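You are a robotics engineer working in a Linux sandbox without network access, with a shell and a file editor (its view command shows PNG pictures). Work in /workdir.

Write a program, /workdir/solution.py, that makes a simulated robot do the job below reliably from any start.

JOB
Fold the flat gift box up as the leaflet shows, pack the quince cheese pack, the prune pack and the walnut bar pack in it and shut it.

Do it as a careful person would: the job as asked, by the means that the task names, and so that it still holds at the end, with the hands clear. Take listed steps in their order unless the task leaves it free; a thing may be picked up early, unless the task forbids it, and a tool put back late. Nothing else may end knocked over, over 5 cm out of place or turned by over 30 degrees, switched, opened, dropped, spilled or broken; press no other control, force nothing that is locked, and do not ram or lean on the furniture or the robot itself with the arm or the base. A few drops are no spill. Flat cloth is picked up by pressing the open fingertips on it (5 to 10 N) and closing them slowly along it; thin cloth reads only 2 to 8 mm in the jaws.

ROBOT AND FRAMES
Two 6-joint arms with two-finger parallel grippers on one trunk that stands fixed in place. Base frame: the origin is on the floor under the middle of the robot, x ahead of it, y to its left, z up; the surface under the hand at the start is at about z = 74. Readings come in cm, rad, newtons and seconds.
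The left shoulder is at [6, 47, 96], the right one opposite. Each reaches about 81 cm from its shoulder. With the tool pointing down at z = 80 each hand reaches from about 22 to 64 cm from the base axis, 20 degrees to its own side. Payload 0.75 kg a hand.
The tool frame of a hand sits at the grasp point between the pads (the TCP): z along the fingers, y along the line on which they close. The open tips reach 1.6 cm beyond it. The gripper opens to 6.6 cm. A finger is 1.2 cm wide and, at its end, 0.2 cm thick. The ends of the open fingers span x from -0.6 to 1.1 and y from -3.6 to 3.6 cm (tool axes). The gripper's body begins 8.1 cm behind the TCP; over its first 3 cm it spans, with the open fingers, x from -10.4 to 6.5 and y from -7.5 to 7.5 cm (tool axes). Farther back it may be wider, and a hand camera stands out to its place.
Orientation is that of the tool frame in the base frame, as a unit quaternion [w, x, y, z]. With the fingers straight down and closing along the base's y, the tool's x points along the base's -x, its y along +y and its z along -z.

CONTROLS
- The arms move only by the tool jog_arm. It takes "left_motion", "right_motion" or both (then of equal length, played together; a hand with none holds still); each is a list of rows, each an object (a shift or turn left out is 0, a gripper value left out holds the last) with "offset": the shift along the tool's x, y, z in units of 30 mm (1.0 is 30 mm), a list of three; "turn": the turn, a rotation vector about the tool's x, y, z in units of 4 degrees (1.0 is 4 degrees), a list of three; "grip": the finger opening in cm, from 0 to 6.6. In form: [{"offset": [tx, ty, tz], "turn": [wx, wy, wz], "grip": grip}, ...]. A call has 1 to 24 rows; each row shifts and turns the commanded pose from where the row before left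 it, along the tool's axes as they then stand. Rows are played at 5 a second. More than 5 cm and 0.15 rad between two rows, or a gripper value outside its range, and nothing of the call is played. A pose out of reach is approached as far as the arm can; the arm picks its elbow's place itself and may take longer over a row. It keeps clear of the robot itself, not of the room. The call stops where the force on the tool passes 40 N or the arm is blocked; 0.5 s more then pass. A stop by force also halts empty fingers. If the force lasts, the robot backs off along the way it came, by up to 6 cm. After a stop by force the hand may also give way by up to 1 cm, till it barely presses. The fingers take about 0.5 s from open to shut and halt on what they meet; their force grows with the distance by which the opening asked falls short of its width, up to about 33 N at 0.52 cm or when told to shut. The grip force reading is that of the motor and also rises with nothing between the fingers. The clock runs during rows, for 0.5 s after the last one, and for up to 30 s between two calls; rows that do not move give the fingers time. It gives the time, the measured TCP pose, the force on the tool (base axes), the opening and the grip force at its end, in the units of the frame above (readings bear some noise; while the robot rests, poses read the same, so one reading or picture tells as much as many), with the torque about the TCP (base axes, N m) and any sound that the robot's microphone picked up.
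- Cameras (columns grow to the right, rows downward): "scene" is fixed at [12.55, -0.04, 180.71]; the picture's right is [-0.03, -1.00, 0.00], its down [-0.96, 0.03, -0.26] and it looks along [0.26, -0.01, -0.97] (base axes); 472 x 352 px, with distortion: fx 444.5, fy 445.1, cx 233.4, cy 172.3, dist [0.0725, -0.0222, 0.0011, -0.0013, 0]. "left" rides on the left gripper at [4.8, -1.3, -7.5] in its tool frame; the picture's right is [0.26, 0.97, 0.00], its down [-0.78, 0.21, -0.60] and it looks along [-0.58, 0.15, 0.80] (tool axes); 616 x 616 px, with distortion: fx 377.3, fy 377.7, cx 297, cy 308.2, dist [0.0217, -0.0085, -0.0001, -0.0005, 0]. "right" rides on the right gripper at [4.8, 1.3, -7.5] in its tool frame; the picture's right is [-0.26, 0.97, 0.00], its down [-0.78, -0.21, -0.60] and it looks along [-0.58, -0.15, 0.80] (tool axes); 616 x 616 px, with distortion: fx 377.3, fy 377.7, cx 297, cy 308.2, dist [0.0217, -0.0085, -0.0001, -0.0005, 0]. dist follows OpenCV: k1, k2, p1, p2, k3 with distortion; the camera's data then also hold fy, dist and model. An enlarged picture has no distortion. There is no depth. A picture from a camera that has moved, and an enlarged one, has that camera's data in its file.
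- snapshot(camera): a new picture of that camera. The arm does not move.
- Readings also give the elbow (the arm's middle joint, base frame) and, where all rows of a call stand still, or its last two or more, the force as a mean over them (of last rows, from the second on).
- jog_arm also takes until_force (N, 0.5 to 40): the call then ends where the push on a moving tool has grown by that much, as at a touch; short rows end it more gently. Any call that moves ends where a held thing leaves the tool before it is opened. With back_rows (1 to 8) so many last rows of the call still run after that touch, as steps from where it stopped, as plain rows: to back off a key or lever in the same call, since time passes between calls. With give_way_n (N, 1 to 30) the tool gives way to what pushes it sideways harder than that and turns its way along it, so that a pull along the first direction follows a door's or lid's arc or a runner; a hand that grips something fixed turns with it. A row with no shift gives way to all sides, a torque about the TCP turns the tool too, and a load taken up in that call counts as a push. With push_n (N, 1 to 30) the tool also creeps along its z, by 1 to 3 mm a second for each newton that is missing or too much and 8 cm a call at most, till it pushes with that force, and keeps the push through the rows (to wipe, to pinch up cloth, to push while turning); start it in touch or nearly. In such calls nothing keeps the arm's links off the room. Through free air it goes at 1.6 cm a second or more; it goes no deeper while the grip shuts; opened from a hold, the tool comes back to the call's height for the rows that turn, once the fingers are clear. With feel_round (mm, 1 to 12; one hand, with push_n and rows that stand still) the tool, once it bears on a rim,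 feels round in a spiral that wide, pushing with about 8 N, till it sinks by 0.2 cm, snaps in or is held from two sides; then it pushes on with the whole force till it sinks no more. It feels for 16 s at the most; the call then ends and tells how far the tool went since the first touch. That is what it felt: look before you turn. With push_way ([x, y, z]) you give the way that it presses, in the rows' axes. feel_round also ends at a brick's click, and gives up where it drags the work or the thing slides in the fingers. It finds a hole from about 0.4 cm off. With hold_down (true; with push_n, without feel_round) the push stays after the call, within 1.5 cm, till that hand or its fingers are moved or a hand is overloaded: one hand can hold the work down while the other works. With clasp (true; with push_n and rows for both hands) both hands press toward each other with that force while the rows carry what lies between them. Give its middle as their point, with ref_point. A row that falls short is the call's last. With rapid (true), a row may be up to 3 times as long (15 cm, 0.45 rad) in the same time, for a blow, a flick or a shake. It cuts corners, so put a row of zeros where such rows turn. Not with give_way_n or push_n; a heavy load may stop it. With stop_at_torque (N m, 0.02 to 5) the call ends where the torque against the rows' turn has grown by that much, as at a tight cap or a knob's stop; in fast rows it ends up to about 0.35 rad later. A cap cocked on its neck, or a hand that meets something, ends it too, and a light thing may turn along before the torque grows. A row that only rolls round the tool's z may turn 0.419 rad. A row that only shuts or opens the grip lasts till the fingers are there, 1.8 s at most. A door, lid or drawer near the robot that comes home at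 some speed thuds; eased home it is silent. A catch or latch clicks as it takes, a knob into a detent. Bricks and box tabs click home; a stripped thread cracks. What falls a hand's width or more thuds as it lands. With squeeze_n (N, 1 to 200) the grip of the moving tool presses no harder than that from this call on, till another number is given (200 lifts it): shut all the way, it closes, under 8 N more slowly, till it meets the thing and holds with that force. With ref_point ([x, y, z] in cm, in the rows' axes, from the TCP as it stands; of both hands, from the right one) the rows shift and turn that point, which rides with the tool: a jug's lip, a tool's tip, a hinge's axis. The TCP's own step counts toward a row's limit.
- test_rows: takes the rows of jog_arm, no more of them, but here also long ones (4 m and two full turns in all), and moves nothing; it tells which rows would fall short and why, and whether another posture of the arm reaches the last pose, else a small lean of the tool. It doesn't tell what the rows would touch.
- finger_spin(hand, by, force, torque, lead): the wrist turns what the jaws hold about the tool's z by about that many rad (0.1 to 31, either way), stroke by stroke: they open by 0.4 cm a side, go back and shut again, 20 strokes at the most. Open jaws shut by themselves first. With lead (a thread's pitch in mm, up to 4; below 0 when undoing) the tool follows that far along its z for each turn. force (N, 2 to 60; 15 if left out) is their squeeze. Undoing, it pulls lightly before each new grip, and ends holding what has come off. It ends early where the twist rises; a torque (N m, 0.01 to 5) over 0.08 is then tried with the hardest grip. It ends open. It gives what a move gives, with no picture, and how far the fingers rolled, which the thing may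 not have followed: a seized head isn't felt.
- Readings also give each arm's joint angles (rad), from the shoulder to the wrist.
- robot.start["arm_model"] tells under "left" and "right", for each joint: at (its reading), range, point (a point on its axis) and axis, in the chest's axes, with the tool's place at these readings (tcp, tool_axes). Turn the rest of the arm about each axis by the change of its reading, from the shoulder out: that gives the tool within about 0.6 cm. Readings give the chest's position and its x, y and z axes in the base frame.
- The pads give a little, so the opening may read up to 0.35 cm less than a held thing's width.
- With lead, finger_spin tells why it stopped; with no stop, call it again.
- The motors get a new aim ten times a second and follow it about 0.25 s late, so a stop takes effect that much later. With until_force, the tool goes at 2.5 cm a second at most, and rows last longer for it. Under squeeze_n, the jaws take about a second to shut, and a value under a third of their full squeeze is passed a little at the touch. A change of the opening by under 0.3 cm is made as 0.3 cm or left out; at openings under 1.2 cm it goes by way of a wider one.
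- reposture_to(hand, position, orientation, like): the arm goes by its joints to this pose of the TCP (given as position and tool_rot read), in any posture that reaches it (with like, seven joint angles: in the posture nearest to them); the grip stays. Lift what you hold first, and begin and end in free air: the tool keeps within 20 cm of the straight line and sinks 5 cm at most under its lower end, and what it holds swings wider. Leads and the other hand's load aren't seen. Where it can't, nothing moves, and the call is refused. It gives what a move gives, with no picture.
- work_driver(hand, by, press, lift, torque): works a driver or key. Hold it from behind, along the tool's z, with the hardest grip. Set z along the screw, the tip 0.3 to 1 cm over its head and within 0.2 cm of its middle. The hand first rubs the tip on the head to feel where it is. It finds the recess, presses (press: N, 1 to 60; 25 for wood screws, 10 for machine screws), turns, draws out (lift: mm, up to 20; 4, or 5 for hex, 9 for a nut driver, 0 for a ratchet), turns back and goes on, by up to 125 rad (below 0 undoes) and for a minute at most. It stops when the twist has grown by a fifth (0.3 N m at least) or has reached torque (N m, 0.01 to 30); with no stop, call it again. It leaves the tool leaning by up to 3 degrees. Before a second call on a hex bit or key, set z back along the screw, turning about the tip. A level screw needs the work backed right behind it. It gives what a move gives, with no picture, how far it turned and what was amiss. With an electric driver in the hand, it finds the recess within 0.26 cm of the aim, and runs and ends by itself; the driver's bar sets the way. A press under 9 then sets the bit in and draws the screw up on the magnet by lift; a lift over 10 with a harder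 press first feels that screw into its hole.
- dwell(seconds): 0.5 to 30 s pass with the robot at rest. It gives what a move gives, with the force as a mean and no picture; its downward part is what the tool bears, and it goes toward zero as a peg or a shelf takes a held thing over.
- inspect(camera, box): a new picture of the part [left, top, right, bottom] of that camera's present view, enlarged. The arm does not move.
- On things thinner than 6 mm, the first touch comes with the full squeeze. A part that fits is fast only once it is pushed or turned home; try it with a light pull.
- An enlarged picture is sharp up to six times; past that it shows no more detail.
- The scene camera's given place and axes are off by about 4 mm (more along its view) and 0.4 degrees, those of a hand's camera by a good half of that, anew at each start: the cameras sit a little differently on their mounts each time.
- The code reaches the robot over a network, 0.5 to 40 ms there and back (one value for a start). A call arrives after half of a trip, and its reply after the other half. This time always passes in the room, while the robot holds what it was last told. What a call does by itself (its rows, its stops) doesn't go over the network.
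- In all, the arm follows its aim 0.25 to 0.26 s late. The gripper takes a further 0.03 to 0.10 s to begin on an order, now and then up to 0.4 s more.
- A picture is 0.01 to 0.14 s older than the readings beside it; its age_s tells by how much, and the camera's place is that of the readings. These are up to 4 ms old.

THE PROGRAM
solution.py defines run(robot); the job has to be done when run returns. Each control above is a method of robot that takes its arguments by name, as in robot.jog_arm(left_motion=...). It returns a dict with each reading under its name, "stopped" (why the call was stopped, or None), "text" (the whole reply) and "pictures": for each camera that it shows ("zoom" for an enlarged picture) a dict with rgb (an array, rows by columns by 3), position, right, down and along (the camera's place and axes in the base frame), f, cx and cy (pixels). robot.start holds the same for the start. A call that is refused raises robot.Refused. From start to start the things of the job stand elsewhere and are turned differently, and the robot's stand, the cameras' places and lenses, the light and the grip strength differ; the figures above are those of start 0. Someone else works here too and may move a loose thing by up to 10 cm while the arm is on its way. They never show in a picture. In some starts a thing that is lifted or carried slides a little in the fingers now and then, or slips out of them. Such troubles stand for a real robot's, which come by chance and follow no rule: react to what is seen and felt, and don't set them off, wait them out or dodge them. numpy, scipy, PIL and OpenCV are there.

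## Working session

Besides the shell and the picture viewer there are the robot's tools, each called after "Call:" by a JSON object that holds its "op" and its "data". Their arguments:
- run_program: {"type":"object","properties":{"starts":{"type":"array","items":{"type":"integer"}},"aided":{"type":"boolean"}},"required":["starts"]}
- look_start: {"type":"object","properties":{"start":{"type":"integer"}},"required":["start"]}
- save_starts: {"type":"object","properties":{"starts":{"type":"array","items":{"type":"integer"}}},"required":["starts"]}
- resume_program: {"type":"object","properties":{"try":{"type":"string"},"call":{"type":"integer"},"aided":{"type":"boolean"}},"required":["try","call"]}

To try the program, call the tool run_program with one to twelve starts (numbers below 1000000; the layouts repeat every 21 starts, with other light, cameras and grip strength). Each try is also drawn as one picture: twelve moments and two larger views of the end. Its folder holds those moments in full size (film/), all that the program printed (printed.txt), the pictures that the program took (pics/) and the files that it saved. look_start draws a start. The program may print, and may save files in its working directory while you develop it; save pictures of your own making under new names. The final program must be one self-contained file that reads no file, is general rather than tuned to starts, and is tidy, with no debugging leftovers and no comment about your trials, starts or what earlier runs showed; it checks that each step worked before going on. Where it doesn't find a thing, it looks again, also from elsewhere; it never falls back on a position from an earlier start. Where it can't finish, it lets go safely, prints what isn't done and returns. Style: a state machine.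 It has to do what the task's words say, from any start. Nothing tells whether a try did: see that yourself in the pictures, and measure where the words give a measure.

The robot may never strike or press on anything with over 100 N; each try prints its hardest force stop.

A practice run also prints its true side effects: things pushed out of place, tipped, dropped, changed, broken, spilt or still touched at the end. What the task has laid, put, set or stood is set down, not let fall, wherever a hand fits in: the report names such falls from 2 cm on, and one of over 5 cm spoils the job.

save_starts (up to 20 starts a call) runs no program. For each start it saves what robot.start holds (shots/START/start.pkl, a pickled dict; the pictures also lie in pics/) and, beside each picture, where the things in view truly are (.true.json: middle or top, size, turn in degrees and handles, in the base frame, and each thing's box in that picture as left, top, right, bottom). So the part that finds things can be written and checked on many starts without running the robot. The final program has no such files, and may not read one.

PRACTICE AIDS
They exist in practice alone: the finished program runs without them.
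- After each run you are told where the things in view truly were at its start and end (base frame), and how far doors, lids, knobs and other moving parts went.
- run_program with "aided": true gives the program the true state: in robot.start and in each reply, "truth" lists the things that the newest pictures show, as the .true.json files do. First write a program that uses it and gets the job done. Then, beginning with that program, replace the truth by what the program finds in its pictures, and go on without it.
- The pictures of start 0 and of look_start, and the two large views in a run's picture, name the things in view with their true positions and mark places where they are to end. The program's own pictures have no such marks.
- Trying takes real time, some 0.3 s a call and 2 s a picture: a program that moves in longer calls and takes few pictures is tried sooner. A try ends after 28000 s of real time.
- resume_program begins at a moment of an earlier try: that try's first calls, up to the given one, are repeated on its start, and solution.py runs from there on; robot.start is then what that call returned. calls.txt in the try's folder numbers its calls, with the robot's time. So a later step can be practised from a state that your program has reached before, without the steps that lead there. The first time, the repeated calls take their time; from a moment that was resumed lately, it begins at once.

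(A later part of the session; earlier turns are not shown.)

```bash
cd /workdir/dev; sed -n 451,891p job.py
```

```text
        self.travel(h, start(flip, 2.2).moved(UP * 3))
        self.go({h: [start(flip, 2.2)]})
        self.settle(h, 0.3)
        self.go({h: [start(flip, 0)]})
        self.go({h: rolling(flip)}, step=0.6, turn=3)
        self.show('bend', h)
        self.go({h: [squeeze(flip, 4.4, 1.5, 1.0), squeeze(flip, 4.0, out=0.6), squeeze(flip, 3.4)]}, step=0.6)
        self.show('low', h)
        self.play({h: [squeeze(flip, g) for g in (2.8, 2.2, 1.7, 1.3) for _ in range(2)]})
        self.play({h: [squeeze(flip, 1.0).moved(0, 0.0)] * 4})
        self.show(f'squeeze {self.fine()}', h)
        if not 0.5 < self.opening(h) < 1.3:
            raise Setback('the inner wall has not rolled in')
        self.go({h: [squeeze(flip, 1.0).moved(0, 3.0)] * 2 + [squeeze(flip, 1.0, 7.5).moved(0, 3.0)]})
        self.est.loosen(0.3, 1)
        self.est.expect(2, front=90, far=89, near=89, far_fe=90, near_fe=90, top=80, inner=100)

    def seat_tabs(self, h='right'):
        """Presses on the double wall's top, over both tabs."""
        def aim(flip, lean, height, force=0.0):
            return self.place([0, -8.45, height], leaning(-Y, lean), flip * X, 6.6, force=-force * UP)
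        _, (flip, lean), _ = self.choose(h, [(f, a) for a in (0, 5) for f in (1, -1)], lambda f, a: [aim(f, a, 5.4)])
        self.travel(h, aim(flip, lean, 8.5))
        self.look([h])
        self.go({h: [aim(flip, lean, 6.2)]})
        self.settle(h)
        self.go({h: [aim(flip, lean, 5.5, 4)]})
        self.go({h: [aim(flip, lean, 5.5, 10)]})
        self.dwell(2)
        self.show('seat ' + self.fine(), h)
        self.go({h: [aim(flip, lean, 5.6), aim(flip, lean, 9)]})
        self.est.expect(2, top=84, inner=96)
        self.survey()

    def clamp(self, carry, h='right'):
        """Takes the box by its double wall; gives the aims that `carry` makes of the grasp."""
        def grasp(slant, flip):
            c, n = polar(slant)
            return self.pinch('front', {}, (0, -10.8, 0.33), (n, c), flip, 4.5)
        if h in self.holding and self.holding[h].grip == 0:
            return carry(self.holding[h])
        self.let_go(h)
        _, option, _ = self.choose(h, [(a, f) for a in (10, 25, 0, -15) for f in (1, -1)], lambda *o: [grasp(*o)] + carry(grasp(*o))[3::4])
        if option is None:
            raise Setback('the box is out of reach')
        self.travel(h, self.backed(grasp(*option), 6.5))
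        self.confirm(h)
        self.go({h: [grasp(*option)]}, step=1.5)
        self.settle(h)
        self.play({h: [grasp(*option).moved(0, 0.0, -2 * UP)] * 3})
        self.show('clamp', h)
        self.holding[h] = self.aim[h]
        if not 0.5 < self.opening(h) < 1.3:
            raise Setback('the double wall is not between the fingers')
        return carry(self.aim[h])

    def tipped(self, a, tilts):
        """The aims of a hand that holds the box and tips it about its front edge."""
        box, aims = self.est.box(), []
        pivot = box.p + box.R @ [0, -9.31, -CARD / 2]
        for tilt in tilts:
            turn = rot(box.R @ X, tilt)
            aims.append(Aim(pivot + turn @ (a.p - pivot), turn @ a.R, a.grip, a.force))
            aims[-1].folds = {'tilt': tilt}
        return aims

    def slid(self, a, place, n=21):
        """The aims of a hand that takes the box along to a place."""
        box, aims = self.est.box(), []
        for t in np.linspace(0, 1, n):
            turn = Rz((place[2] - box.yaw) * t)
            aims.append(Aim(box.p + turn @ (a.p - box.p) + t * np.array([*(place[:2] - box.p[:2]), 0]), turn @ a.R, a.grip, a.force))
            aims[-1].folds = None
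        return aims

    def carry_box(self, *place):
        self.withdraw()
        self.go({'right': self.clamp(lambda a: self.slid(a, place))})
        self.holding['right'] = self.aim['right']
        self.est.x[PLACE] = place
        self.est.loosen(0.7, 2)
        self.survey()

    def guide(self, name, point, slants, stages, rest, h='left', tilt=0):
        """Pinches a part of the lid and leads it through stages of the folds' angles, holds it at the last, and lets it go at rest."""
        def aim(slant, flip, angles, grip=0.0):
            c, n = polar(slant)
            return self.pinch(name, angles, point, (n, -c), flip, grip)
        def path(slant, flip, marks, n):
            ends = list(itertools.accumulate([{**self.est.box().ang, 'tilt': tilt}] + marks, lambda a, b: {**a, **b}))
            return [aim(slant, flip, {k: a[k] + (b[k] - a[k]) * t for k in a}) for a, b in zip(ends, ends[1:]) for t in np.linspace(0, 1, n + 1)[1:]]
        def way(slant, flip):
            return [self.backed(aim(slant, flip, {'tilt': tilt}, 5.0), 6)] + path(slant, flip, stages + [rest], 3)
        (slant, flip), _ = self.arrange((37, -3), h, [(a, f) for a in slants for f in (1, -1)], way)
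        g = OTHER[h]
        if tilt or g not in self.holding:
            tipping = self.clamp(lambda a: self.tipped(a, np.linspace(0, tilt, 13)))
        if tilt:
            self.play({g: tipping})
            self.est.tilt = tilt
            self.est.expect(3, back=self.angle('back'))
            self.show('tipped', g)
        self.travel(h, self.backed(aim(slant, flip, {}, 5.5), 6))
        self.confirm(h)
        self.go({h: [aim(slant, flip, {}, 5.5)]}, step=1.5)
        self.shut(h, self.aim[h])
        self.show('shut', h)
        aims = path(slant, flip, stages + [rest], 12)
        if tilt:
            self.play({h: aims[:12], g: tipping[-2::-1]})
            self.est.tilt, aims = 0.0, aims[12:]
            self.show('level', 'both')
        self.go({h: aims[:-12]}, turn=7)
        self.show(name, h)
        self.dwell(6)
        loose = aims[-1].moved(0, 4.0)
        self.go({h: aims[-12:] + [loose, loose, self.backed(loose, 7)]}, turn=7)
        self.est.loosen(0.3, 1)
        self.est.expect(5, **{'back': self.angle('back'), 'lid': self.angle('lid'), **rest})

    def raise_back(self):
        self.guide('flap', (0, 33.3), (15, 0, 30), [{'tilt': 0, 'back': 33}, {'back': 90, 'lid': 5}], {'back': 36, 'lid': -1}, tilt=20)
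        self.survey(back=(0, 60))

    def fold_wing(self, name, top=115):
        s = 1 if name == 'far_wing' else -1
        self.guide(name, (s * 11.0, 27.2), (-20 * s, -35 * s, -10 * s), [{name: top}], {name: 0.58 * top})
        self.survey(**{name: (0, 90)})

    def crease_wing(self, name, h='left'):
        """Lays a wing over onto the lid, which the other hand holds down."""
        outward, top = self.est.box().R @ X * -PANELS[name][2][1], 156 + 3 * self.tries
        def way(*o):
            aims = [self.side_push(name, *o, a) for a in (60, 90, top)]
            for a in aims:
                a.folds = {'back': 0, 'lid': 0}
            return [aims[0].moved(outward * 1.2 + UP * 5)] + aims
        options = [(place, lean, flip) for lean in (15, 25, 5) for place in (24, 26, 22) for flip in (1, -1)]
        option, press = self.arrange((37, -4), h, options, way, lambda *_: [(0, 16), (0, 15), (-2, 15), (2, 15)], folds={'back': 0, 'lid': 0})
        self.hold(OTHER[h], press, 13)
        back = self.angle('back')
        self.est.expect(2, back=0, lid=0)
        self.travel(h, way(*option)[0])
        self.confirm(h)
        self.lay_over(h, name, option, top, 3.5)
        self.est.expect(4, back=back)
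        self.survey(**{name: (50, 110)})

    def fold_flap(self, top=120):
        self.guide('flap', (0, 33.3), (15, 30, 0), [{'back': 20, 'flap': 60}, {'back': 10, 'flap': top}], {'back': 20, 'flap': 0.58 * top})
        self.survey(flap=(0, 90))

    def drag(self, x, y, yaw):
        """Slides the box under pressing fingertips to another place; it takes both hands to turn it."""
        box = self.est.box()
        def carried(a, t):
            turn = Rz((yaw - box.yaw) * t)
            p = box.p + turn @ (a.p - box.p) + t * np.array([x - box.p[0], y - box.p[1], 0])
            return Aim(p, turn @ a.R, a.grip, a.force)
        def handiest(h, spots):
            best = 0.0, None
            for press in self.presses(h, spots):
                (room,), filled = swept(h, [press], self.room, box)
                shanks = np.delete(filled[:FINGERS], [0, FINGERS // 2], 0)
                room = min(room, box_gap(shanks, box) + 0.6, *swept(h, [carried(press, t) for t in (0, 0.5, 1)], self.room)[0])
                best = max(best, (room, press), key=lambda b: b[0])
                if best[0] >= 1:
                    break
            return best[1]
        lid_flat = abs(self.angle('back')) + abs(self.angle('lid')) < 8
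        presses = {'right': handiest('right', [(0, -3), (-3, -3)]), 'left': handiest('left', [(0, 22), (-3, 22)]) if lid_flat else None}
        if None in presses.values():
            yaw = box.yaw
            presses = next(({h: a} for h in HANDS if (a := handiest(h, [(0, 0), (-3, 3 * SIDE[h])]))), None)
            if presses is None:
                raise Setback('neither hand can slide the box')
        for h, press in presses.items():
            self.hold(h, press, 5)
        ways = {h: [carried(self.aim[h], t) for t in np.linspace(0, 1, 21)] for h in presses}
        self.play(ways)
        self.play({h: [way[-1].moved(-self.miss(h) * [1, 1, 0], force=way[-1].force)] for h, way in ways.items()})
        self.show('dragged', 'both')
        self.aim.update({h: way[-1] for h, way in ways.items()})
        self.est.x[PLACE] = x, y, yaw
        self.est.loosen(1, 3)
        self.survey()

    def stand_lid(self, h='left', tilt=12):
        """Pushes the lid up from behind, so that it comes to rest nearly upright."""
        def aim(swing, flip, back, lid, tipped=0, **kw):
            pitch = np.interp(back + lid, [20, 128], [28, 55])
            z = rot(UP, swing) @ [0, -polar(pitch)[0], -polar(pitch)[1]]
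            folds = {'back': back, 'lid': lid, 'tilt': tipped}
            a = self.against('lid', folds, (0, 29.6), z, flip * np.cross(z, UP), 0.0, 0, 0.0, **kw)
            a.folds = folds
            return a
        def start(*o):
            return aim(*o, self.angle('back'), self.angle('lid'), tilt, clear=1.5)
        def way(*o):
            return [start(*o).moved(self.est.box().R @ [0, 5, 1]), start(*o), aim(*o, 55, 0), aim(*o, 90, 38)]
        option, _ = self.arrange((37, -3), h, [(a, f) for a in (0, 15, 30) for f in (-1, 1)], way)
        tipping = self.clamp(lambda a: self.tipped(a, np.linspace(0, tilt, 6)))
        self.play({OTHER[h]: tipping})
        self.est.tilt = tilt
        self.travel(h, way(*option)[0])
        self.go({h: [start(*option), aim(*option, self.angle('back'), 0, tilt)]})
        self.show('under', h)
        self.play({OTHER[h]: tipping[::-1]})
        self.est.tilt = 0.0
        rise = [aim(*option, a, 0, push=0.5) for a in np.linspace(self.angle('back') + 2 * tilt, 90, 14)]
        self.go({h: rise + [aim(*option, 90, a, push=0.7) for a in np.linspace(0, 38, 7)]}, turn=7)
        self.show('stood', h)
        self.dwell(8)
        self.go({h: [aim(*option, 90 - 48 * t, 38 - 22 * t) for t in np.linspace(0, 1, 10)] + [aim(*option, 42, 16, clear=5)]}, turn=7)
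        self.est.expect(4, back=42, lid=16)
        self.survey(back=(0, 70))

    # ---- packing

    def floor(self, place):
        box = self.est.box()
        within = place is not None and (np.abs((np.r_[place, 0] - box.p) @ box.R)[:2] < 8.6).all()
        return TABLE + CARD * within

    def sight(self, name, view, near=None, within=13.0):
        def allowed(P):
            close = True if near is None else np.linalg.norm(P[:, :2] - near.p[:2], axis=1) < within + 4
            return (P[:, 0] > self.room.near_edge - 2) & (P[:, 0] < 68) & (np.abs(P[:, 1]) < 60) & close
        pack, share = find_pack(view, name, self.floor, allowed)
        self.seen_pack(name, view, pack, share)
        if share > 0.7:
            self.packs[name] = pack
        return pack, share

    def locate(self, name, h='right'):
        """Finds a pack in the scene picture, with both hands out of the way, or else from a hand."""
        self.withdraw()
        self.packs.pop(name, None)
        self.whole = self.view('scene')
        pack, _ = self.sight(name, self.whole)
        if pack is not None and self.sight(name, self.overhead(pack.corners(3)), pack, 4)[1] > 0.7:
            return self.packs[name]
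        for spot in ([] if pack is None else [pack.p[:2]]) + [self.est.box().p[:2], (36, -34), (50, -24), (34, -16)]:
            above = self.vantage(h, spot)
            if above is not None:
                self.travel(h, above)
                if self.sight(name, self.view(h))[1] > 0.7:
                    return self.packs[name]
        raise Setback(f'the {name} pack is not in sight')

    def vantage(self, h, spot):
        """An aim from which the hand's camera looks down on a spot of the table."""
        outward = unit((np.r_[spot, 0] - MIRROR[h] @ SHOULDER) * [1, 1, 0])
        aims = [Aim(np.r_[spot, 94] - outward * d, tool(leaning(-outward, lean), np.cross(UP, outward)), 6.6) for d, lean in ((6, 0), (12, 15), (20, 30))]
        _, option, _ = self.choose(h, [(a,) for a in aims], lambda a: [a], least=0.5)
        return option and option[0]

    def grasp(self, pack, style, grip, lift=0.0):
        """The aim astride a pack: the hand may lean along it and roll a little about it."""
        lean, roll, flip = style
        along = Rz(pack.yaw) @ X
        R = rot(along, roll) @ tool(leaning(along, lean), flip * np.cross(UP, along))
        middle = pack.p + UP * (pack.size[2] - 0.9 + 0.4 * abs(polar(lean)[1]) + 2.4 * abs(polar(roll)[1]) + lift)
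        return Aim(middle - R[:, 2] * 0.8, R, grip)

    def transfer(self, pack, goal, style, turns):
        """The aims that carry a pack to its goal, no higher than other packs and the box demand."""
        box, aims, (lean, roll, flip) = self.est.box(), [], style
        turn = (goal.yaw - pack.yaw + math.pi / 2) % math.pi - math.pi / 2 + turns * math.pi
        for t in np.linspace(0, 1, 2 + int(max(np.linalg.norm(goal.p - pack.p) / 2, abs(turn) / 0.13))):
            there = Pack(pack.name, *(pack.p + t * (goal.p - pack.p))[:2], pack.yaw + t * turn, TABLE, pack.size)
            free = np.linalg.norm(np.maximum(np.abs((there.p - box.p) @ box.R)[:2] - 9.3, 0)) - 5
            lift = np.clip(9.5 - free, 3.6, 7.6) if self.angle('far') > 45 else 3.6
            aims.append(self.grasp(there, (lean, roll * (1 - t), flip), 0.0, lift))
        return aims, Pack(pack.name, *goal.p[:2], pack.yaw + turn, goal.p[2], pack.size)

    def pick(self, name, style, h='right'):
        """Looks at a pack from above until it lies still, and takes it by its sides."""
        pack = self.packs[name]
        wide = min(6.6, pack.size[1] + (2.0 if pack.p[2] == TABLE else 1.3))
        for _ in range(3):
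            hover = self.grasp(pack, style, wide, 9)
            self.travel(h, hover.moved(hover.R[:, 0] * 2))
            seen, share = self.sight(name, self.view(h), pack)
            if share <= 0.7:
                raise Setback(f'the {name} pack is not where it was')
            seen.yaw = pack.yaw + (seen.yaw - pack.yaw + math.pi / 2) % math.pi - math.pi / 2
            pack, shift = seen, np.linalg.norm(seen.p - pack.p)
            if shift < 2:
                break
        self.go({h: [self.grasp(pack, style, wide, 3)]})
        self.settle(h, 0.25)
        self.go({h: [self.grasp(pack, style, wide)]}, step=1.5)
        self.play({h: [self.grasp(pack, style, 0.0)] * 6}, squeeze_n=15)
        self.show('grasp', h)
        if abs(self.opening(h) - pack.size[1] + 0.1) > 0.45 + abs(style[1]) / 50:
            raise Setback(f'the {name} pack is not between the fingers')
        self.carrying = True
        return self.packs.pop(name)

    def move_pack(self, name, goal_of, h='right'):
        pack = self.packs[name]
        def way(style, turns):
            aims, goal = self.transfer(pack, goal_of(), style, turns)
            ends = [aims[-1], self.grasp(goal, (style[0], 0, style[2]), 6.0)]
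            return [self.grasp(pack, style, 6.6, 9), self.grasp(pack, style, 6.6)] + aims[::3] + ends
        styles = sorted(itertools.product(range(-36, 37, 12), range(-16, 17, 8), (1, -1)), key=lambda s: abs(s[0]) + 2.6 * abs(s[1]))
        options = list(itertools.product(styles, (0, 1, -1)))
        room, option, _ = self.choose(h, options, way, enough=1.2, least=-0.3)
        log('   pack', name, room, option)
        if option is None:
            raise Setback(f'the {name} pack is out of reach')
        aims, goal = self.transfer(self.pick(name, option[0]), goal_of(), *option)
        style = option[0][0], 0, option[0][2]
        self.go({h: aims}, turn=8)
        if goal.p[2] > TABLE:
            self.packs[name] = Pack(name, *goal.p[:2], goal.yaw, TABLE + 7.6)
            self.look([h])
            aims, goal = self.transfer(goal, goal_of(), style, 0)
        self.go({h: [aims[-1], self.grasp(goal, style, 0.0, 3)]})
        self.settle(h, 0.25)
        self.go({h: [self.grasp(goal, style, 0.0, 0.5), self.grasp(goal, style, 0.0).moved(0, force=-2 * UP)]}, step=1)
        self.show('down', h)
        self.carrying, self.packs[name] = False, goal
        loose = self.grasp(goal, style, goal.size[1] + 0.9)
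        self.play({h: [loose] * 3}, squeeze_n=200)
        self.go({h: [loose.moved(UP * 5), self.grasp(goal, style, 6.6, 9)]})
        del self.packs[name]
        if self.sight(name, self.view(h), goal)[1] <= 0.7:
            self.locate(name)

    def berth(self, name):
        x, y, turn = {'quince': (3.3, 3.5, 90), 'prune': (-3.4, 2.9, 90), 'walnut': (2.8, -4.0, 0)}[name]
        box = self.est.box()
        return Pack(name, *(box.p + box.R @ [x, y, 0])[:2], box.yaw + math.radians(turn), TABLE + CARD)

    def parking(self, name):
        """The nearest free place for a pack that is clear of where the box is folded."""
        pack = self.packs[name]
        others = [other for other in self.packs.values() if other is not pack]
        spots = [Pack(name, x, y, yaw, TABLE, pack.size) for x in range(29, 55) for y in range(-46, -26) for yaw in (pack.yaw, 0.0, math.pi / 2)]
        spots.sort(key=lambda spot: np.linalg.norm(spot.p - pack.p) + 2 * (spot.yaw != pack.yaw))
        for gap_to_others, spot in itertools.product((1.5, 0.3), spots):
            if (spot.corners()[:, 1].max() < CLEAR_Y - 1.5 and self.room.on_table(spot.corners(1)) and self.room.leaflet_gap(spot.balls()) > 6
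                    and not any(spot.crowds(other, gap_to_others) for other in others)):
                return spot
        raise Setback('there is no free place on the table')

    def packed(self, name):
        """Whether a pack lies flat inside the box's walls."""
        pack, box = self.packs[name], self.est.box()
        return pack.size[2] < 3 and (np.abs((pack.corners() - box.p) @ box.R)[:, :2] < [8.1, 8.6]).all()

    # ---- shutting

    def tuck(self, flip, lid, flap, force=0.0):
        """One fingertip on the flap and the other on the lid, astride the crease between them."""
        frames = panel_frames({'back': 89, 'lid': lid, 'flap': flap})
        (Rl, _), (Rf, tf) = frames['lid'], frames['flap']
        z, y = np.array([0, polar(55)[0], -polar(55)[1]]), np.array([0, polar(55)[1], polar(55)[0]])
        reach = (3.0 * y @ -Rl[:, 2] + CARD / 2 * (Rf[:, 2] @ Rl[:, 2] - 1)) / (Rf[:, 1] @ Rl[:, 2])
        point = Rf @ [0, 31.3 + reach, -CARD / 2] + tf + 3.0 * y + UP * CARD / 2
        a = self.place(point, z, flip * y, 3.0, (0, flip * 1.5, TIP), force * z)
        a.folds = {'back': 89, 'lid': lid, 'flap': flap}
        return a

    def lid_press(self, flip, lid, pitch, grip, force=0.0):
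        """The rear fingertip on the lid, near its front edge."""
        Rl, tl = panel_frames({'back': 89, 'lid': lid})['lid']
        z, y = np.array([0, polar(pitch)[0], -polar(pitch)[1]]), np.array([0, polar(pitch)[1], polar(pitch)[0]])
        return self.place(Rl @ [0, 28.9, -CARD / 2] + tl + UP * CARD / 2, z, flip * y, grip, (0, flip * grip / 2, TIP), -force * UP)

    def block(self, flip, push=0.0, clear=0.0):
        """Both fingertips behind the back wall."""
        return self.against('back', {'back': 90}, (0, 13.0), leaning(Y, 30), flip * X, 6.6, 0, 0.0, push, clear)

    def lower_lid(self):
        def aim(flip, back, lid, **kw):
            a = self.against('lid', {'back': back, 'lid': lid}, (0, np.interp(lid, [38, 68], [27, 23.5])), leaning(Y, np.interp(back + lid, [50, 158], [50, 25])), flip * X, 4.0, 0, 0.0, **kw)
            a.folds = {'back': back, 'lid': lid}
            return a
        def rest():
            return self.angle('back'), self.angle('lid')
        (flip,), _ = self.arrange((37, -3), 'left', [(1,), (-1,)], lambda f: [aim(f, *rest(), clear=5), aim(f, *rest()), aim(f, 90, 38), aim(f, 90, 68)])
        self.travel('left', aim(flip, *rest(), clear=5))
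        self.confirm('left')
        self.settle('left', 0.3)
        self.go({'left': [aim(flip, *np.array(rest()) * (1 - t) + t * np.array([90, 30]), push=0.5) for t in np.linspace(0, 1, 14)]}, turn=7)
        self.show('upright', 'left')
        self.go({'left': [aim(flip, 90, a, push=1.0) for a in np.linspace(30, 68, 16)]})
        self.settle('left', 0.3)
        self.show('lower', 'left')
        self.est.loosen(0.5, 1.5)
        self.est.expect(3, back=88, lid=68)

    def tuck_flap(self):
        _, (flip,), _ = self.choose('right', [(1,), (-1,)], lambda f: [self.tuck(f, 68, 66), self.tuck(f, 84, 95), self.lid_press(f, 91, 85, 5.0)])
        self.travel('right', self.backed(self.tuck(flip, self.angle('lid'), self.angle('flap')), 6))
        self.look(['right'])
        lid, flap = self.angle('lid'), self.angle('flap')
        self.go({'right': [self.backed(self.tuck(flip, lid, flap), 0.3)]}, step=1.5)
        self.settle('right')
        self.show('astride', 'both')
        side = 1 if self.aim['left'].R[:, 1] @ self.est.box().R[:, 0] > 0 else -1
        self.go({'left': [self.aim['left'].moved(UP * 2), self.block(side, clear=2).moved(UP * 5), self.block(side, clear=1.2)]})
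        self.settle('left')
        self.go({'left': [self.block(side, clear=0.2)]})
        self.show('behind', 'both')
        steps = np.linspace(0, 1, 10)
        self.go({'right': [self.tuck(flip, lid + (71 - lid) * t, flap + (104 - flap) * t, 2 * t) for t in steps]})
        self.settle('right')
        self.show('tucked', 'both')
        self.go({'right': [self.tuck(flip, 71 + 8 * t, 104 - 2 * t, 2) for t in steps[::2]]})
        self.show('entering', 'both')
        self.go({'right': [self.tuck(flip, 79 + 5 * t, 102 - 8 * t, 2) for t in steps[::2]]})
        self.show('lowered', 'both')
        self.play({'right': [self.lid_press(flip, 84 + 2 * t, 55 + 30 * t, 3.0 + 0.4 * round(5 * t), 2) for t in steps]})
        self.show('pivoted', 'both')
        self.go({'right': [self.lid_press(flip, 91, 85, 5.0, 6)]}, step=0.5)
        self.show('pressed', 'both')
        self.dwell(10)
        self.go({'right': [self.lid_press(flip, 90, 85, 5.0), self.lid_press(flip, 90, 85, 5.0).moved(UP * 6)],
                 'left': [self.block(side, clear=1.5), self.block(side, clear=2.0).moved(UP * 6)]})
        self.show('off', 'both')
        self.est.loosen(0.3, 1)
        self.est.expect(2, back=88, lid=91, flap=88, far_wing=92, near_wing=92, far=89, near=89, far_be=89, near_be=89)
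        self.survey()

    def flush(self, h='right'):
        """Whether the box keeps within the outline of a shut one, seen from above and from its side."""
        views = [self.overhead(Pack('box', *self.est.x[PLACE], TABLE, SHUT_SIZE).corners(5))]
        aims = [self.place([-d, -4, 16], -UP, Y, 6.6) for d in (11, 8, 5)]
        _, option, _ = self.choose(h, [(a,) for a in aims], lambda a: [a], least=0.5)
        if option is not None:
            self.travel(h, *option)
            views.append(self.view(h))
            self.withdraw()
        self.look(views)
        strays = [stray_card(self.est.admit(view), self.est.box(), self.room.top) for view in views]
        log('   stray', strays)
        return max(strays) < 10
```

```bash
cd /workdir/dev; cat task.py dbg.py e1.py off.py
```

```text
SIDES, WINGS = ('far', 'near'), ('far_wing', 'near_wing')
EARS = ('far_fe', 'far_be', 'near_fe', 'near_be')
RESTS = [(30, 40, 102), (24, 45, 104), (28, 20, 110), (20, 22, 104), (18, 45, 110)]


class Task(Job):
    """The states: each does a step, checks it and names the next state; a step that fails raises Setback."""

    def orient(self):
        view = View(self.robot.start['pictures']['scene'], 'scene')
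        work = np.array([[x, y, TABLE + 2] for x in range(23, 54, 2) for y in range(-44, 38, 2)])
        for h in HANDS:
            def hidden(rest):
                view.screens = silhouette(h, ik(h, np.array(rest, float), DOWN), 6.6)
                return round(view.screened(work).mean(), 2)
            self.rests[h] = min([(x, y * SIDE[h], z) for x, y, z in RESTS], key=hidden)
            self.reposture(h, self.home(h).p, DOWN)
        self.find(range(-90, 91, 2))
        self.room.foot, score = find_leaflet(self.whole, TABLE)
        self.room.top, edge = find_table(self.whole, TABLE)
        self.room.near_edge = max(edge, PLATE_EDGE)
        log('   room', self.rests, f1(self.room.foot, 0), round(float(score), 2), edge)
        if score < 0.4:
            raise Setback('the leaflet is not in sight')
        self.look([self.overhead(self.corners())])
        return 'calibrate'

    def calibrate(self):
        """Looks at the blank from several postures of each arm, which tells how their readings err."""
        shift = (self.est.box().p - [34, 5, 0]) * [1, 1, 0]
        for h, s in SIDE.items():
            for p, z, yaw in (([33, 4 + 8 * s, 93], [0, -0.2 * s, -1], -70), ([34, 4 + 6 * s, 88], [0.3, -0.7 * s, -1], 20),
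                              ([36, 4 + 3 * s, 90], [-0.2, -0.5 * s, -1], -170)):
                aims = [(Aim(p + t * shift, tool(z, rot(UP, s * yaw) @ Y), 6.6),) for t in (1, 0.75, 0.5, 0.25, 0)]
                _, option, _ = self.choose(h, aims, lambda a: [a], enough=2.0, least=0.5)
                if option is not None:
                    self.travel(h, *option)
                    self.look([h])
            self.travel(h, self.home(h))
        self.survey()
        return 'clear'

    def clear(self):
        """Moves aside the packs that lie where the box is to be folded."""
        for name in PACKS:
            self.locate(name)
        for name in sorted(PACKS, key=lambda name: self.packs[name].p[1]):
            if self.packs[name].corners()[:, 1].max() > CLEAR_Y:
                spot = self.parking(name)
                self.move_pack(name, lambda: spot)
        self.withdraw()
        return 'sides'

    def next_fold(self, names):
        """Of the folds not yet done, the one for which the box stands best."""
        handy = 'near' if self.est.box().p[0] > 37 else 'far'
        return min((name for name in names if name not in self.done), key=lambda name: not name.startswith(handy), default=None)

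    def expect(self, name, least):
        if self.angle(name) < least:
            raise Setback(f'the fold "{name}" has sprung back')
        self.done.add(name)

    def sides(self):
        name = self.next_fold(SIDES)
        if name is None:
            return 'ears'
        self.fold_side(name)
        self.expect(name, 80)
        return 'sides'

    def ears(self):
        name = self.next_fold(EARS)
        if name is None:
            return 'front_up'
        self.fold_ear(name)
        self.expect(name, 65)
        return 'ears'

    def front_up(self):
        if self.angle('front') < 25:
            self.raise_front()
        if self.angle('front') < 25:
            raise Setback('the front wall has sprung back')
        return 'front_top'

    def front_top(self):
        self.crease_top()
        return 'front_roll'

    def front_roll(self):
        self.roll_front()
        return 'front_tabs'

    def front_tabs(self):
        self.seat_tabs()
        self.expect('front', 85)
        self.room.least_y = -6.0
        return 'back_up'

    def back_up(self):
        self.raise_back()
        self.expect('back', 18)
        return 'wings_in'

    def wings_in(self):
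        for name in WINGS:
            if self.angle(name) < 40:
                self.fold_wing(name)
                if self.angle(name) < 40:
                    raise Setback('a wing has sprung back')
                return 'wings_in'
        return 'flap_in'

    def flap_in(self):
        if self.angle('flap') < 50:
            self.fold_flap()
        self.expect('flap', 50)
        return 'wings_upright'

    def wings_upright(self):
        name = self.next_fold(WINGS)
        if name is None:
            return 'lid_up'
        self.crease_wing(name)
        self.expect(name, 82)
        return 'wings_upright'

    def lid_up(self):
        self.stand_lid()
        self.expect('back', 28)
        return 'pack'

    def pack(self):
        name = next((name for name in PACKS if name not in self.done), None)
        if name is None:
            return 'shut_lid'
        self.locate(name)
        self.move_pack(name, lambda: self.berth(name))
        if not self.packed(name):
            raise Setback(f'the {name} pack does not lie flat in the box')
        self.done.add(name)
        return 'pack'

    def shut_lid(self):
        self.survey()
        self.lower_lid()
        self.tuck_flap()
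        if not self.flush():
            raise Setback('the lid does not lie flush')
        return 'finished'

    def unsure(self, state):
        """The folds that a failed step may have left at any angle, with the angles between which to seek them."""
        if state in ('sides', 'ears', 'wings_in', 'wings_upright'):
            return {self.next_fold({'sides': SIDES, 'ears': EARS}.get(state, WINGS)) or 'far_wing': (-21, 105)}
        return {'front_up': {'front': (0, 90), 'inner': (0, 60)}, 'front_top': {'front': (0, 90), 'top': (0, 90)},
                'front_roll': {'front': (0, 90), 'top': (0, 90), 'inner': (0, 100)}, 'back_up': {'back': (0, 60)},
                'flap_in': {'back': (0, 60), 'flap': (0, 90)}, 'lid_up': {'back': (0, 70), 'lid': (-6, 45)},
                'shut_lid': {'back': (30, 90), 'lid': (6, 92)}}.get(state, {})

    def free(self, h):
        """Takes a hand off whatever it touches."""
        a = Aim(*self.pose(h), self.opening(h))
        if self.carrying and h == 'right' and a.grip > 1.5:
            self.carrying = False
            a = a.moved(UP * (self.floor(a.p[:2]) + TIP + 0.4 - a.p[2]))
            self.go({h: [a]}, step=1)
        if h in self.holding:
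            self.go({h: [self.holding[h]]})
            self.let_go(h)
        elif a.p[2] < TABLE + 6 or box_gap(self.balls(h), self.est.box()) < 4:
            a = a.moved(0, min(6.6, a.grip + 1.5 * (a.grip > 0.05)))
            back = self.backed(a, 5)
            self.go({h: [a, a, back.moved(UP * max(0, 2 + a.p[2] - back.p[2]))]}, squeeze_n=200)

    def let_everything_go(self):
        for h in sorted(HANDS, key=lambda h: h in self.holding):
            for _ in range(2):
                try:
                    self.free(h)
                    break
                except Setback:
                    self.holding.pop(h, None)
        self.carrying, self.est.tilt = False, 0.0

    def recover(self, state):
        self.let_everything_go()
        if state != 'orient':
            self.withdraw()
            for h in HANDS:
                self.reposture(h, self.home(h).p, DOWN)
            self.est.loosen(0.7, 2)
            self.survey(**self.unsure(state))

    def work(self, state='orient'):
        setbacks, troubled = 0, False
        while state != 'finished':
            try:
                if troubled:
                    self.recover(state)
                self.mark(state)
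                state, troubled, self.tries = getattr(self, state)(), False, 0
            except Setback as setback:
                log('SETBACK', state, self.n, setback)
                setbacks, troubled, self.tries = setbacks + 1, True, self.tries + 1
                if self.tries > 4 or setbacks > 24:
                    self.let_everything_go()
                    print(f'Not done: the step "{state}" and all after it, since {setback}.')
                    return
        print('The box is folded, packed and shut.')
import pickle, base64, time
T0 = time.time()
class Dbg(Task):
    def __init__(self, robot):
        self.truth = {}; self.n = 0; self.lines = []
        if 'RESUME' in globals():
            self.robot = robot
            d = pickle.loads(base64.b64decode(RESUME[1]))
            class R: start = d['last']; Refused = robot.Refused
            Job.__init__(self, R); self.robot = robot
            self.est.__dict__.update(d.pop('est')); self.room.__dict__.update(d.pop('room'))
            for h, a in d.pop('aim').items(): self.aim[h].__dict__.update(a)
            w = d.pop('whole'); self.whole = View(dict(w, rgb=np.zeros(w['shape'], np.uint8)), 'scene'); self.holding = {h: Aim(**{k: v for k, v in a.items() if k != 'folds'}) for h, a in d.pop('holding').items()}
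            for n, k in d.pop('packs', {}).items(): self.packs[n] = Pack(n, 0, 0, 0, 0); self.packs[n].__dict__.update(k)
            self.__dict__.update(d); self.resumed = RESUME[0]
        else:
            Job.__init__(self, robot); self.resumed = None
        self.note(robot.start, 'start', {})
    def note(self, r, control, args):
        with open('trace.pkl', 'ab') as f: pickle.dump((self.n, dict(self.sent), {k: v for k, v in r.items() if k != 'pictures'}, {h: (a.p, a.R, a.force) for h, a in self.aim.items()}, control, self.est.x.copy()), f)
        for x in r.get('truth') or []: self.truth[x['name'].replace('flat gift box ', '')] = dict(x, seen=self.n)
        odd = [l for l in r['text'].split('\n') if l and l.split(':')[0] not in r and 'times; it has' not in l]
        if odd: log('  ODD', self.n, odd)
        if r.get('stopped'): log('  STOP', self.n, r['stopped'][:150])
        for key in r:
            if 'sound' in key or 'heard' in key: log('  SOUND', self.n, r[key])
        if control in ('snapshot', 'inspect'):
            cam = args['camera']; pic = r['pictures'][cam if control == 'snapshot' else 'zoom']
            with open(f'pic{self.n}.pkl', 'wb') as f: pickle.dump(dict(pic, rgb=cv2.imencode('.png', pic['rgb'])[1], cam=cam + ('' if control == 'snapshot' else '_zoom'), est=dict(self.est.__dict__)), f)
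    def call(self, control, **args):
        r = Job.call(self, control, **args); self.n += 1; self.note(r, control, args); return r
    def save(self, name, quiet=False):
        d = {k: v for k, v in self.__dict__.items() if k not in ('robot', 'last', 'est', 'aim', 'room', 'resumed', 'whole', 'holding', 'packs')}
        d['packs'] = {n: k.__dict__ for n, k in self.packs.items()}
        d['whole'] = dict(self.whole.pic, rgb=None, shape=self.whole.pic['rgb'].shape); d['holding'] = {h: a.__dict__ for h, a in self.holding.items()}
        d.update(est=self.est.__dict__, room=self.room.__dict__, aim={h: a.__dict__ for h, a in self.aim.items()}, last={k: v for k, v in self.last.items() if k != 'pictures'})
        with open(f'ck_{name}.pkl', 'wb') as f: pickle.dump(d, f)
        if not quiet: log('CK', name, self.n, 't=%d' % self.last['clock'])
    def mark(self, state):
        log(f'== {state} n={self.n} t={self.last["clock"]:.0f} real={time.time()-T0:.0f}')
        if self.whole is not None and not self.tries: self.save(f'{state}{self.n}', True)
    def true_angles(self): return {SHORT[k]: v['now'] for k, v in self.truth.items() if 'now' in v}
    def fine(self, names=('front', 'top', 'inner')):
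        T = self.true_angles(); return '/'.join(str(T.get(n)) for n in names)
    def angs(self, every=False):
        now = {SHORT[k] + ('' if v['seen'] == self.n else '?'): round(v['now']) for k, v in sorted(self.truth.items()) if 'now' in v}
        old = getattr(self, 'shown', {}); self.shown = {k.strip('?'): v for k, v in now.items()}
        return ' '.join(f'{k}={v}' for k, v in now.items() if (every and v) or old.get(k.strip('?'), 0) != v)
    def boxs(self):
        v = self.truth.get('flat gift box')
        if v is None: return ''
        s = f"box={v['centre'][0]},{v['centre'][1]},{v['yaw']:.0f}" + (f" tilt {v['tilt']}" if v['tilt'] else '') + ('' if v['seen'] == self.n else '?')
        old = getattr(self, 'shownbox', ''); self.shownbox = s
        return '' if s == old else s
    def show(self, tag='', hs=''):
        s = f'[{self.n}] {tag}'; B = self.est.box()
        for h in ([hs] if hs in HANDS else HANDS if hs else []):
            p, R = self.pose(h); a = self.aim[h]
            s += f' {h[0]}:{f1((p+R@a.at-B.p+[0,0,.15])@B.R,1)} e={f1(self.miss(h)@B.R,1)} F={[round(v) for v in self.last[h+"_force"]]} g={self.opening(h)}'
        log(s.replace(', ', ','), self.angs(), self.boxs())
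    def seen(self, tag, share, good):
        E = self.est; T = self.true_angles(); v = self.truth.get('flat gift box')
        bad = {n: f'{a:.0f}/{T[n]:.0f}' for n, a in E.box().ang.items() if n in T and abs(a - T[n]) > 3}
        d = f1(np.r_[E.x[:2] - v['centre'][:2], math.degrees(E.x[2]) - v['yaw']]) if v else f1(np.r_[E.x[:2], math.degrees(E.x[2])])
        log(f'[{self.n}] look {tag} {share:.2f} {good:.0f} d={d}'.replace(', ', ','), ('WRONG ' + str(bad).replace("'", '')) if bad else '', self.angs() if T else {n: round(a) for n, a in E.box().ang.items() if abs(a) > 2}, self.boxs())
        if CHEAT:
            for n in bad: E.expect(2, **{n: T[n]})
    def seen_pack(self, name, view, pack, share):
        t = [v for k, v in self.truth.items() if k.startswith(name)]
        if pack is None: return log(f'[{self.n}] pack {name} {view.cam[0]} NONE')
        d = np.r_[pack.p[:2], math.degrees(pack.yaw)]
        if t: d -= [*t[0]['centre'][:2], t[0]['yaw']]; d[2] = (d[2] + 90) % 180 - 90
        B = self.est.box(); v = self.truth.get('flat gift box'); more = ''
        if t and v and pack.p[2] > TABLE: more = f"true in box {f1((np.array(t[0]['centre']) - v['centre']) @ Rz(math.radians(v['yaw'])))} {(t[0]['yaw'] - v['yaw']) % 180:.0f} tilt {t[0]['tilt']}"
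        log(f'[{self.n}] pack {name} {view.cam[0]} {share:.2f} d={f1(d)} {"SIDE" if pack.size[2] > 3 else ""} {more}'.replace(', ', ','))
CHEAT = False
def run(robot):
    b = Dbg(robot)
    b.work(re.sub(r'\d+$', '', b.resumed) if b.resumed else 'orient')
    log('END', b.angs(True), 'real=%d' % (time.time() - T0))
import sys,json,pickle,glob
sys.path.insert(0,'/workdir/dev')
for _f in ('base','kin','model','see','plan','arms','job','task'): exec(open(f'/workdir/dev/{_f}.py').read())
def load(f):
    d=json.load(open(f.replace('.png','.json')))
    for k in ('position','right','down','along','dist'):
        if k in d: d[k]=np.array(d[k],float)
    d['rgb']=cv2.imread(f)[...,::-1].copy(); return d
def sheet(ims,cols,path='/tmp/a.png',size=None):
    if size: ims=[cv2.resize(i,size,interpolation=cv2.INTER_AREA) for i in ims]
    ims=list(ims)
    while len(ims)%cols: ims.append(ims[0]*0)
    cv2.imwrite(path,np.vstack([np.hstack(ims[i:i+cols]) for i in range(0,len(ims),cols)])[...,::-1])

def rundir(n=None):
    if isinstance(n,str): return '/workdir/runs/'+n
    return sorted(glob.glob('/workdir/runs/*'))[-1] if n is None else glob.glob('/workdir/runs/%03d*'%n)[0]
def trace(n=None):
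    out=[]
    with open(rundir(n)+'/trace.pkl','rb') as f:
        while True:
            try:
                t=pickle.load(f)
                if out and 'left_position' not in t[2]: t[2].update({k:v for k,v in out[-1][2].items() if k not in t[2]})
                out.append(t)
            except EOFError: return out

def picn(n,run=None):
    d=pickle.load(open(rundir(run)+f'/pic{n}.pkl','rb')); d['rgb']=cv2.imdecode(d['rgb'],-1); return d
def picns(run=None): return sorted(int(f.split('pic')[-1][:-4]) for f in glob.glob(rundir(run)+'/pic*.pkl'))

def draw(box,w):
    im=w.pic['rgb'].copy(); k,L,u,n,backed=visible_rim(box,w)
    for p,b in zip(u,backed): cv2.circle(im,tuple(np.round(p).astype(int)),1,(0,255,255) if b else (255,0,0),-1)
    if hasattr(w,'match'):
        k,t,r,wt,bk=w.match
        for p in t[(wt>0)&(np.abs(r)<1.5)]: cv2.circle(im,tuple(np.round(p).astype(int)),1,(0,255,0),-1)
    return im
def truebox(r,box=None):
    T={x['name'].replace('flat gift box ',''):x for x in r['truth']}
    if 'flat gift box' not in T: return box
    c=T['flat gift box']['centre']; b=Box(c[0],c[1],math.radians(T['flat gift box']['yaw']))
    for k,x in T.items():
        if 'now' in x: b.ang[SHORT[k]]=x['now']
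    return b

def mkview(n,T,run=None):
    p=picn(n,run); h=p['cam'].split('_')[0]; r=T[n][2]
    if h=='scene': return View(p,h)
    tl=(np.array(r[h+'_position']),qmat(r[h+'_tool_rot'])); q=ik(h,*tl,joints(r,h))
    return View(p,h,q,tl)

exec(open('/workdir/dev/dbg.py').read())
def offjob(run,name):
    global RESUME
    f=sorted(glob.glob(f'/workdir/runs/{run:03d}*/ck_{name}.pkl'))[-1]; RESUME=(name,base64.b64encode(open(f,'rb').read()))
    class R: Refused=ValueError; start=pickle.loads(open(f,'rb').read())['last']
    import os; os.chdir('/tmp')
    return Dbg(R)
def why(h,aims,room,box):
    for a in aims:
        q,e,bey=postures(h,a.p,a.R); B=placed_balls(a.p,a.R,e,hand_balls(6.6 if a.grip is None else a.grip))
        pl=[plate_gap(B[i:i+1]) for i in range(len(B))]
        print('  ease %.1f plate %.1f(ball %d) leaflet %.1f table %.1f box %.1f'%(ease(q)-3*bey,min(pl)+.3,np.argmin(pl),room.leaflet_gap(B)-.3,(B[FINGERS:,2]-B[FINGERS:,3]).min()-TABLE,box_gap(B[FINGERS:],box.bent(a.folds or {}))+1.2),f1(q,2),f1(a.p))
def grab(b,f):
    got={}
    def stop(*a,**k): got['a']=a; got['k']=k; raise StopIteration
    b.arrange=stop
    try: f(b)
    except StopIteration: pass
    return got['a'],got['k']
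```

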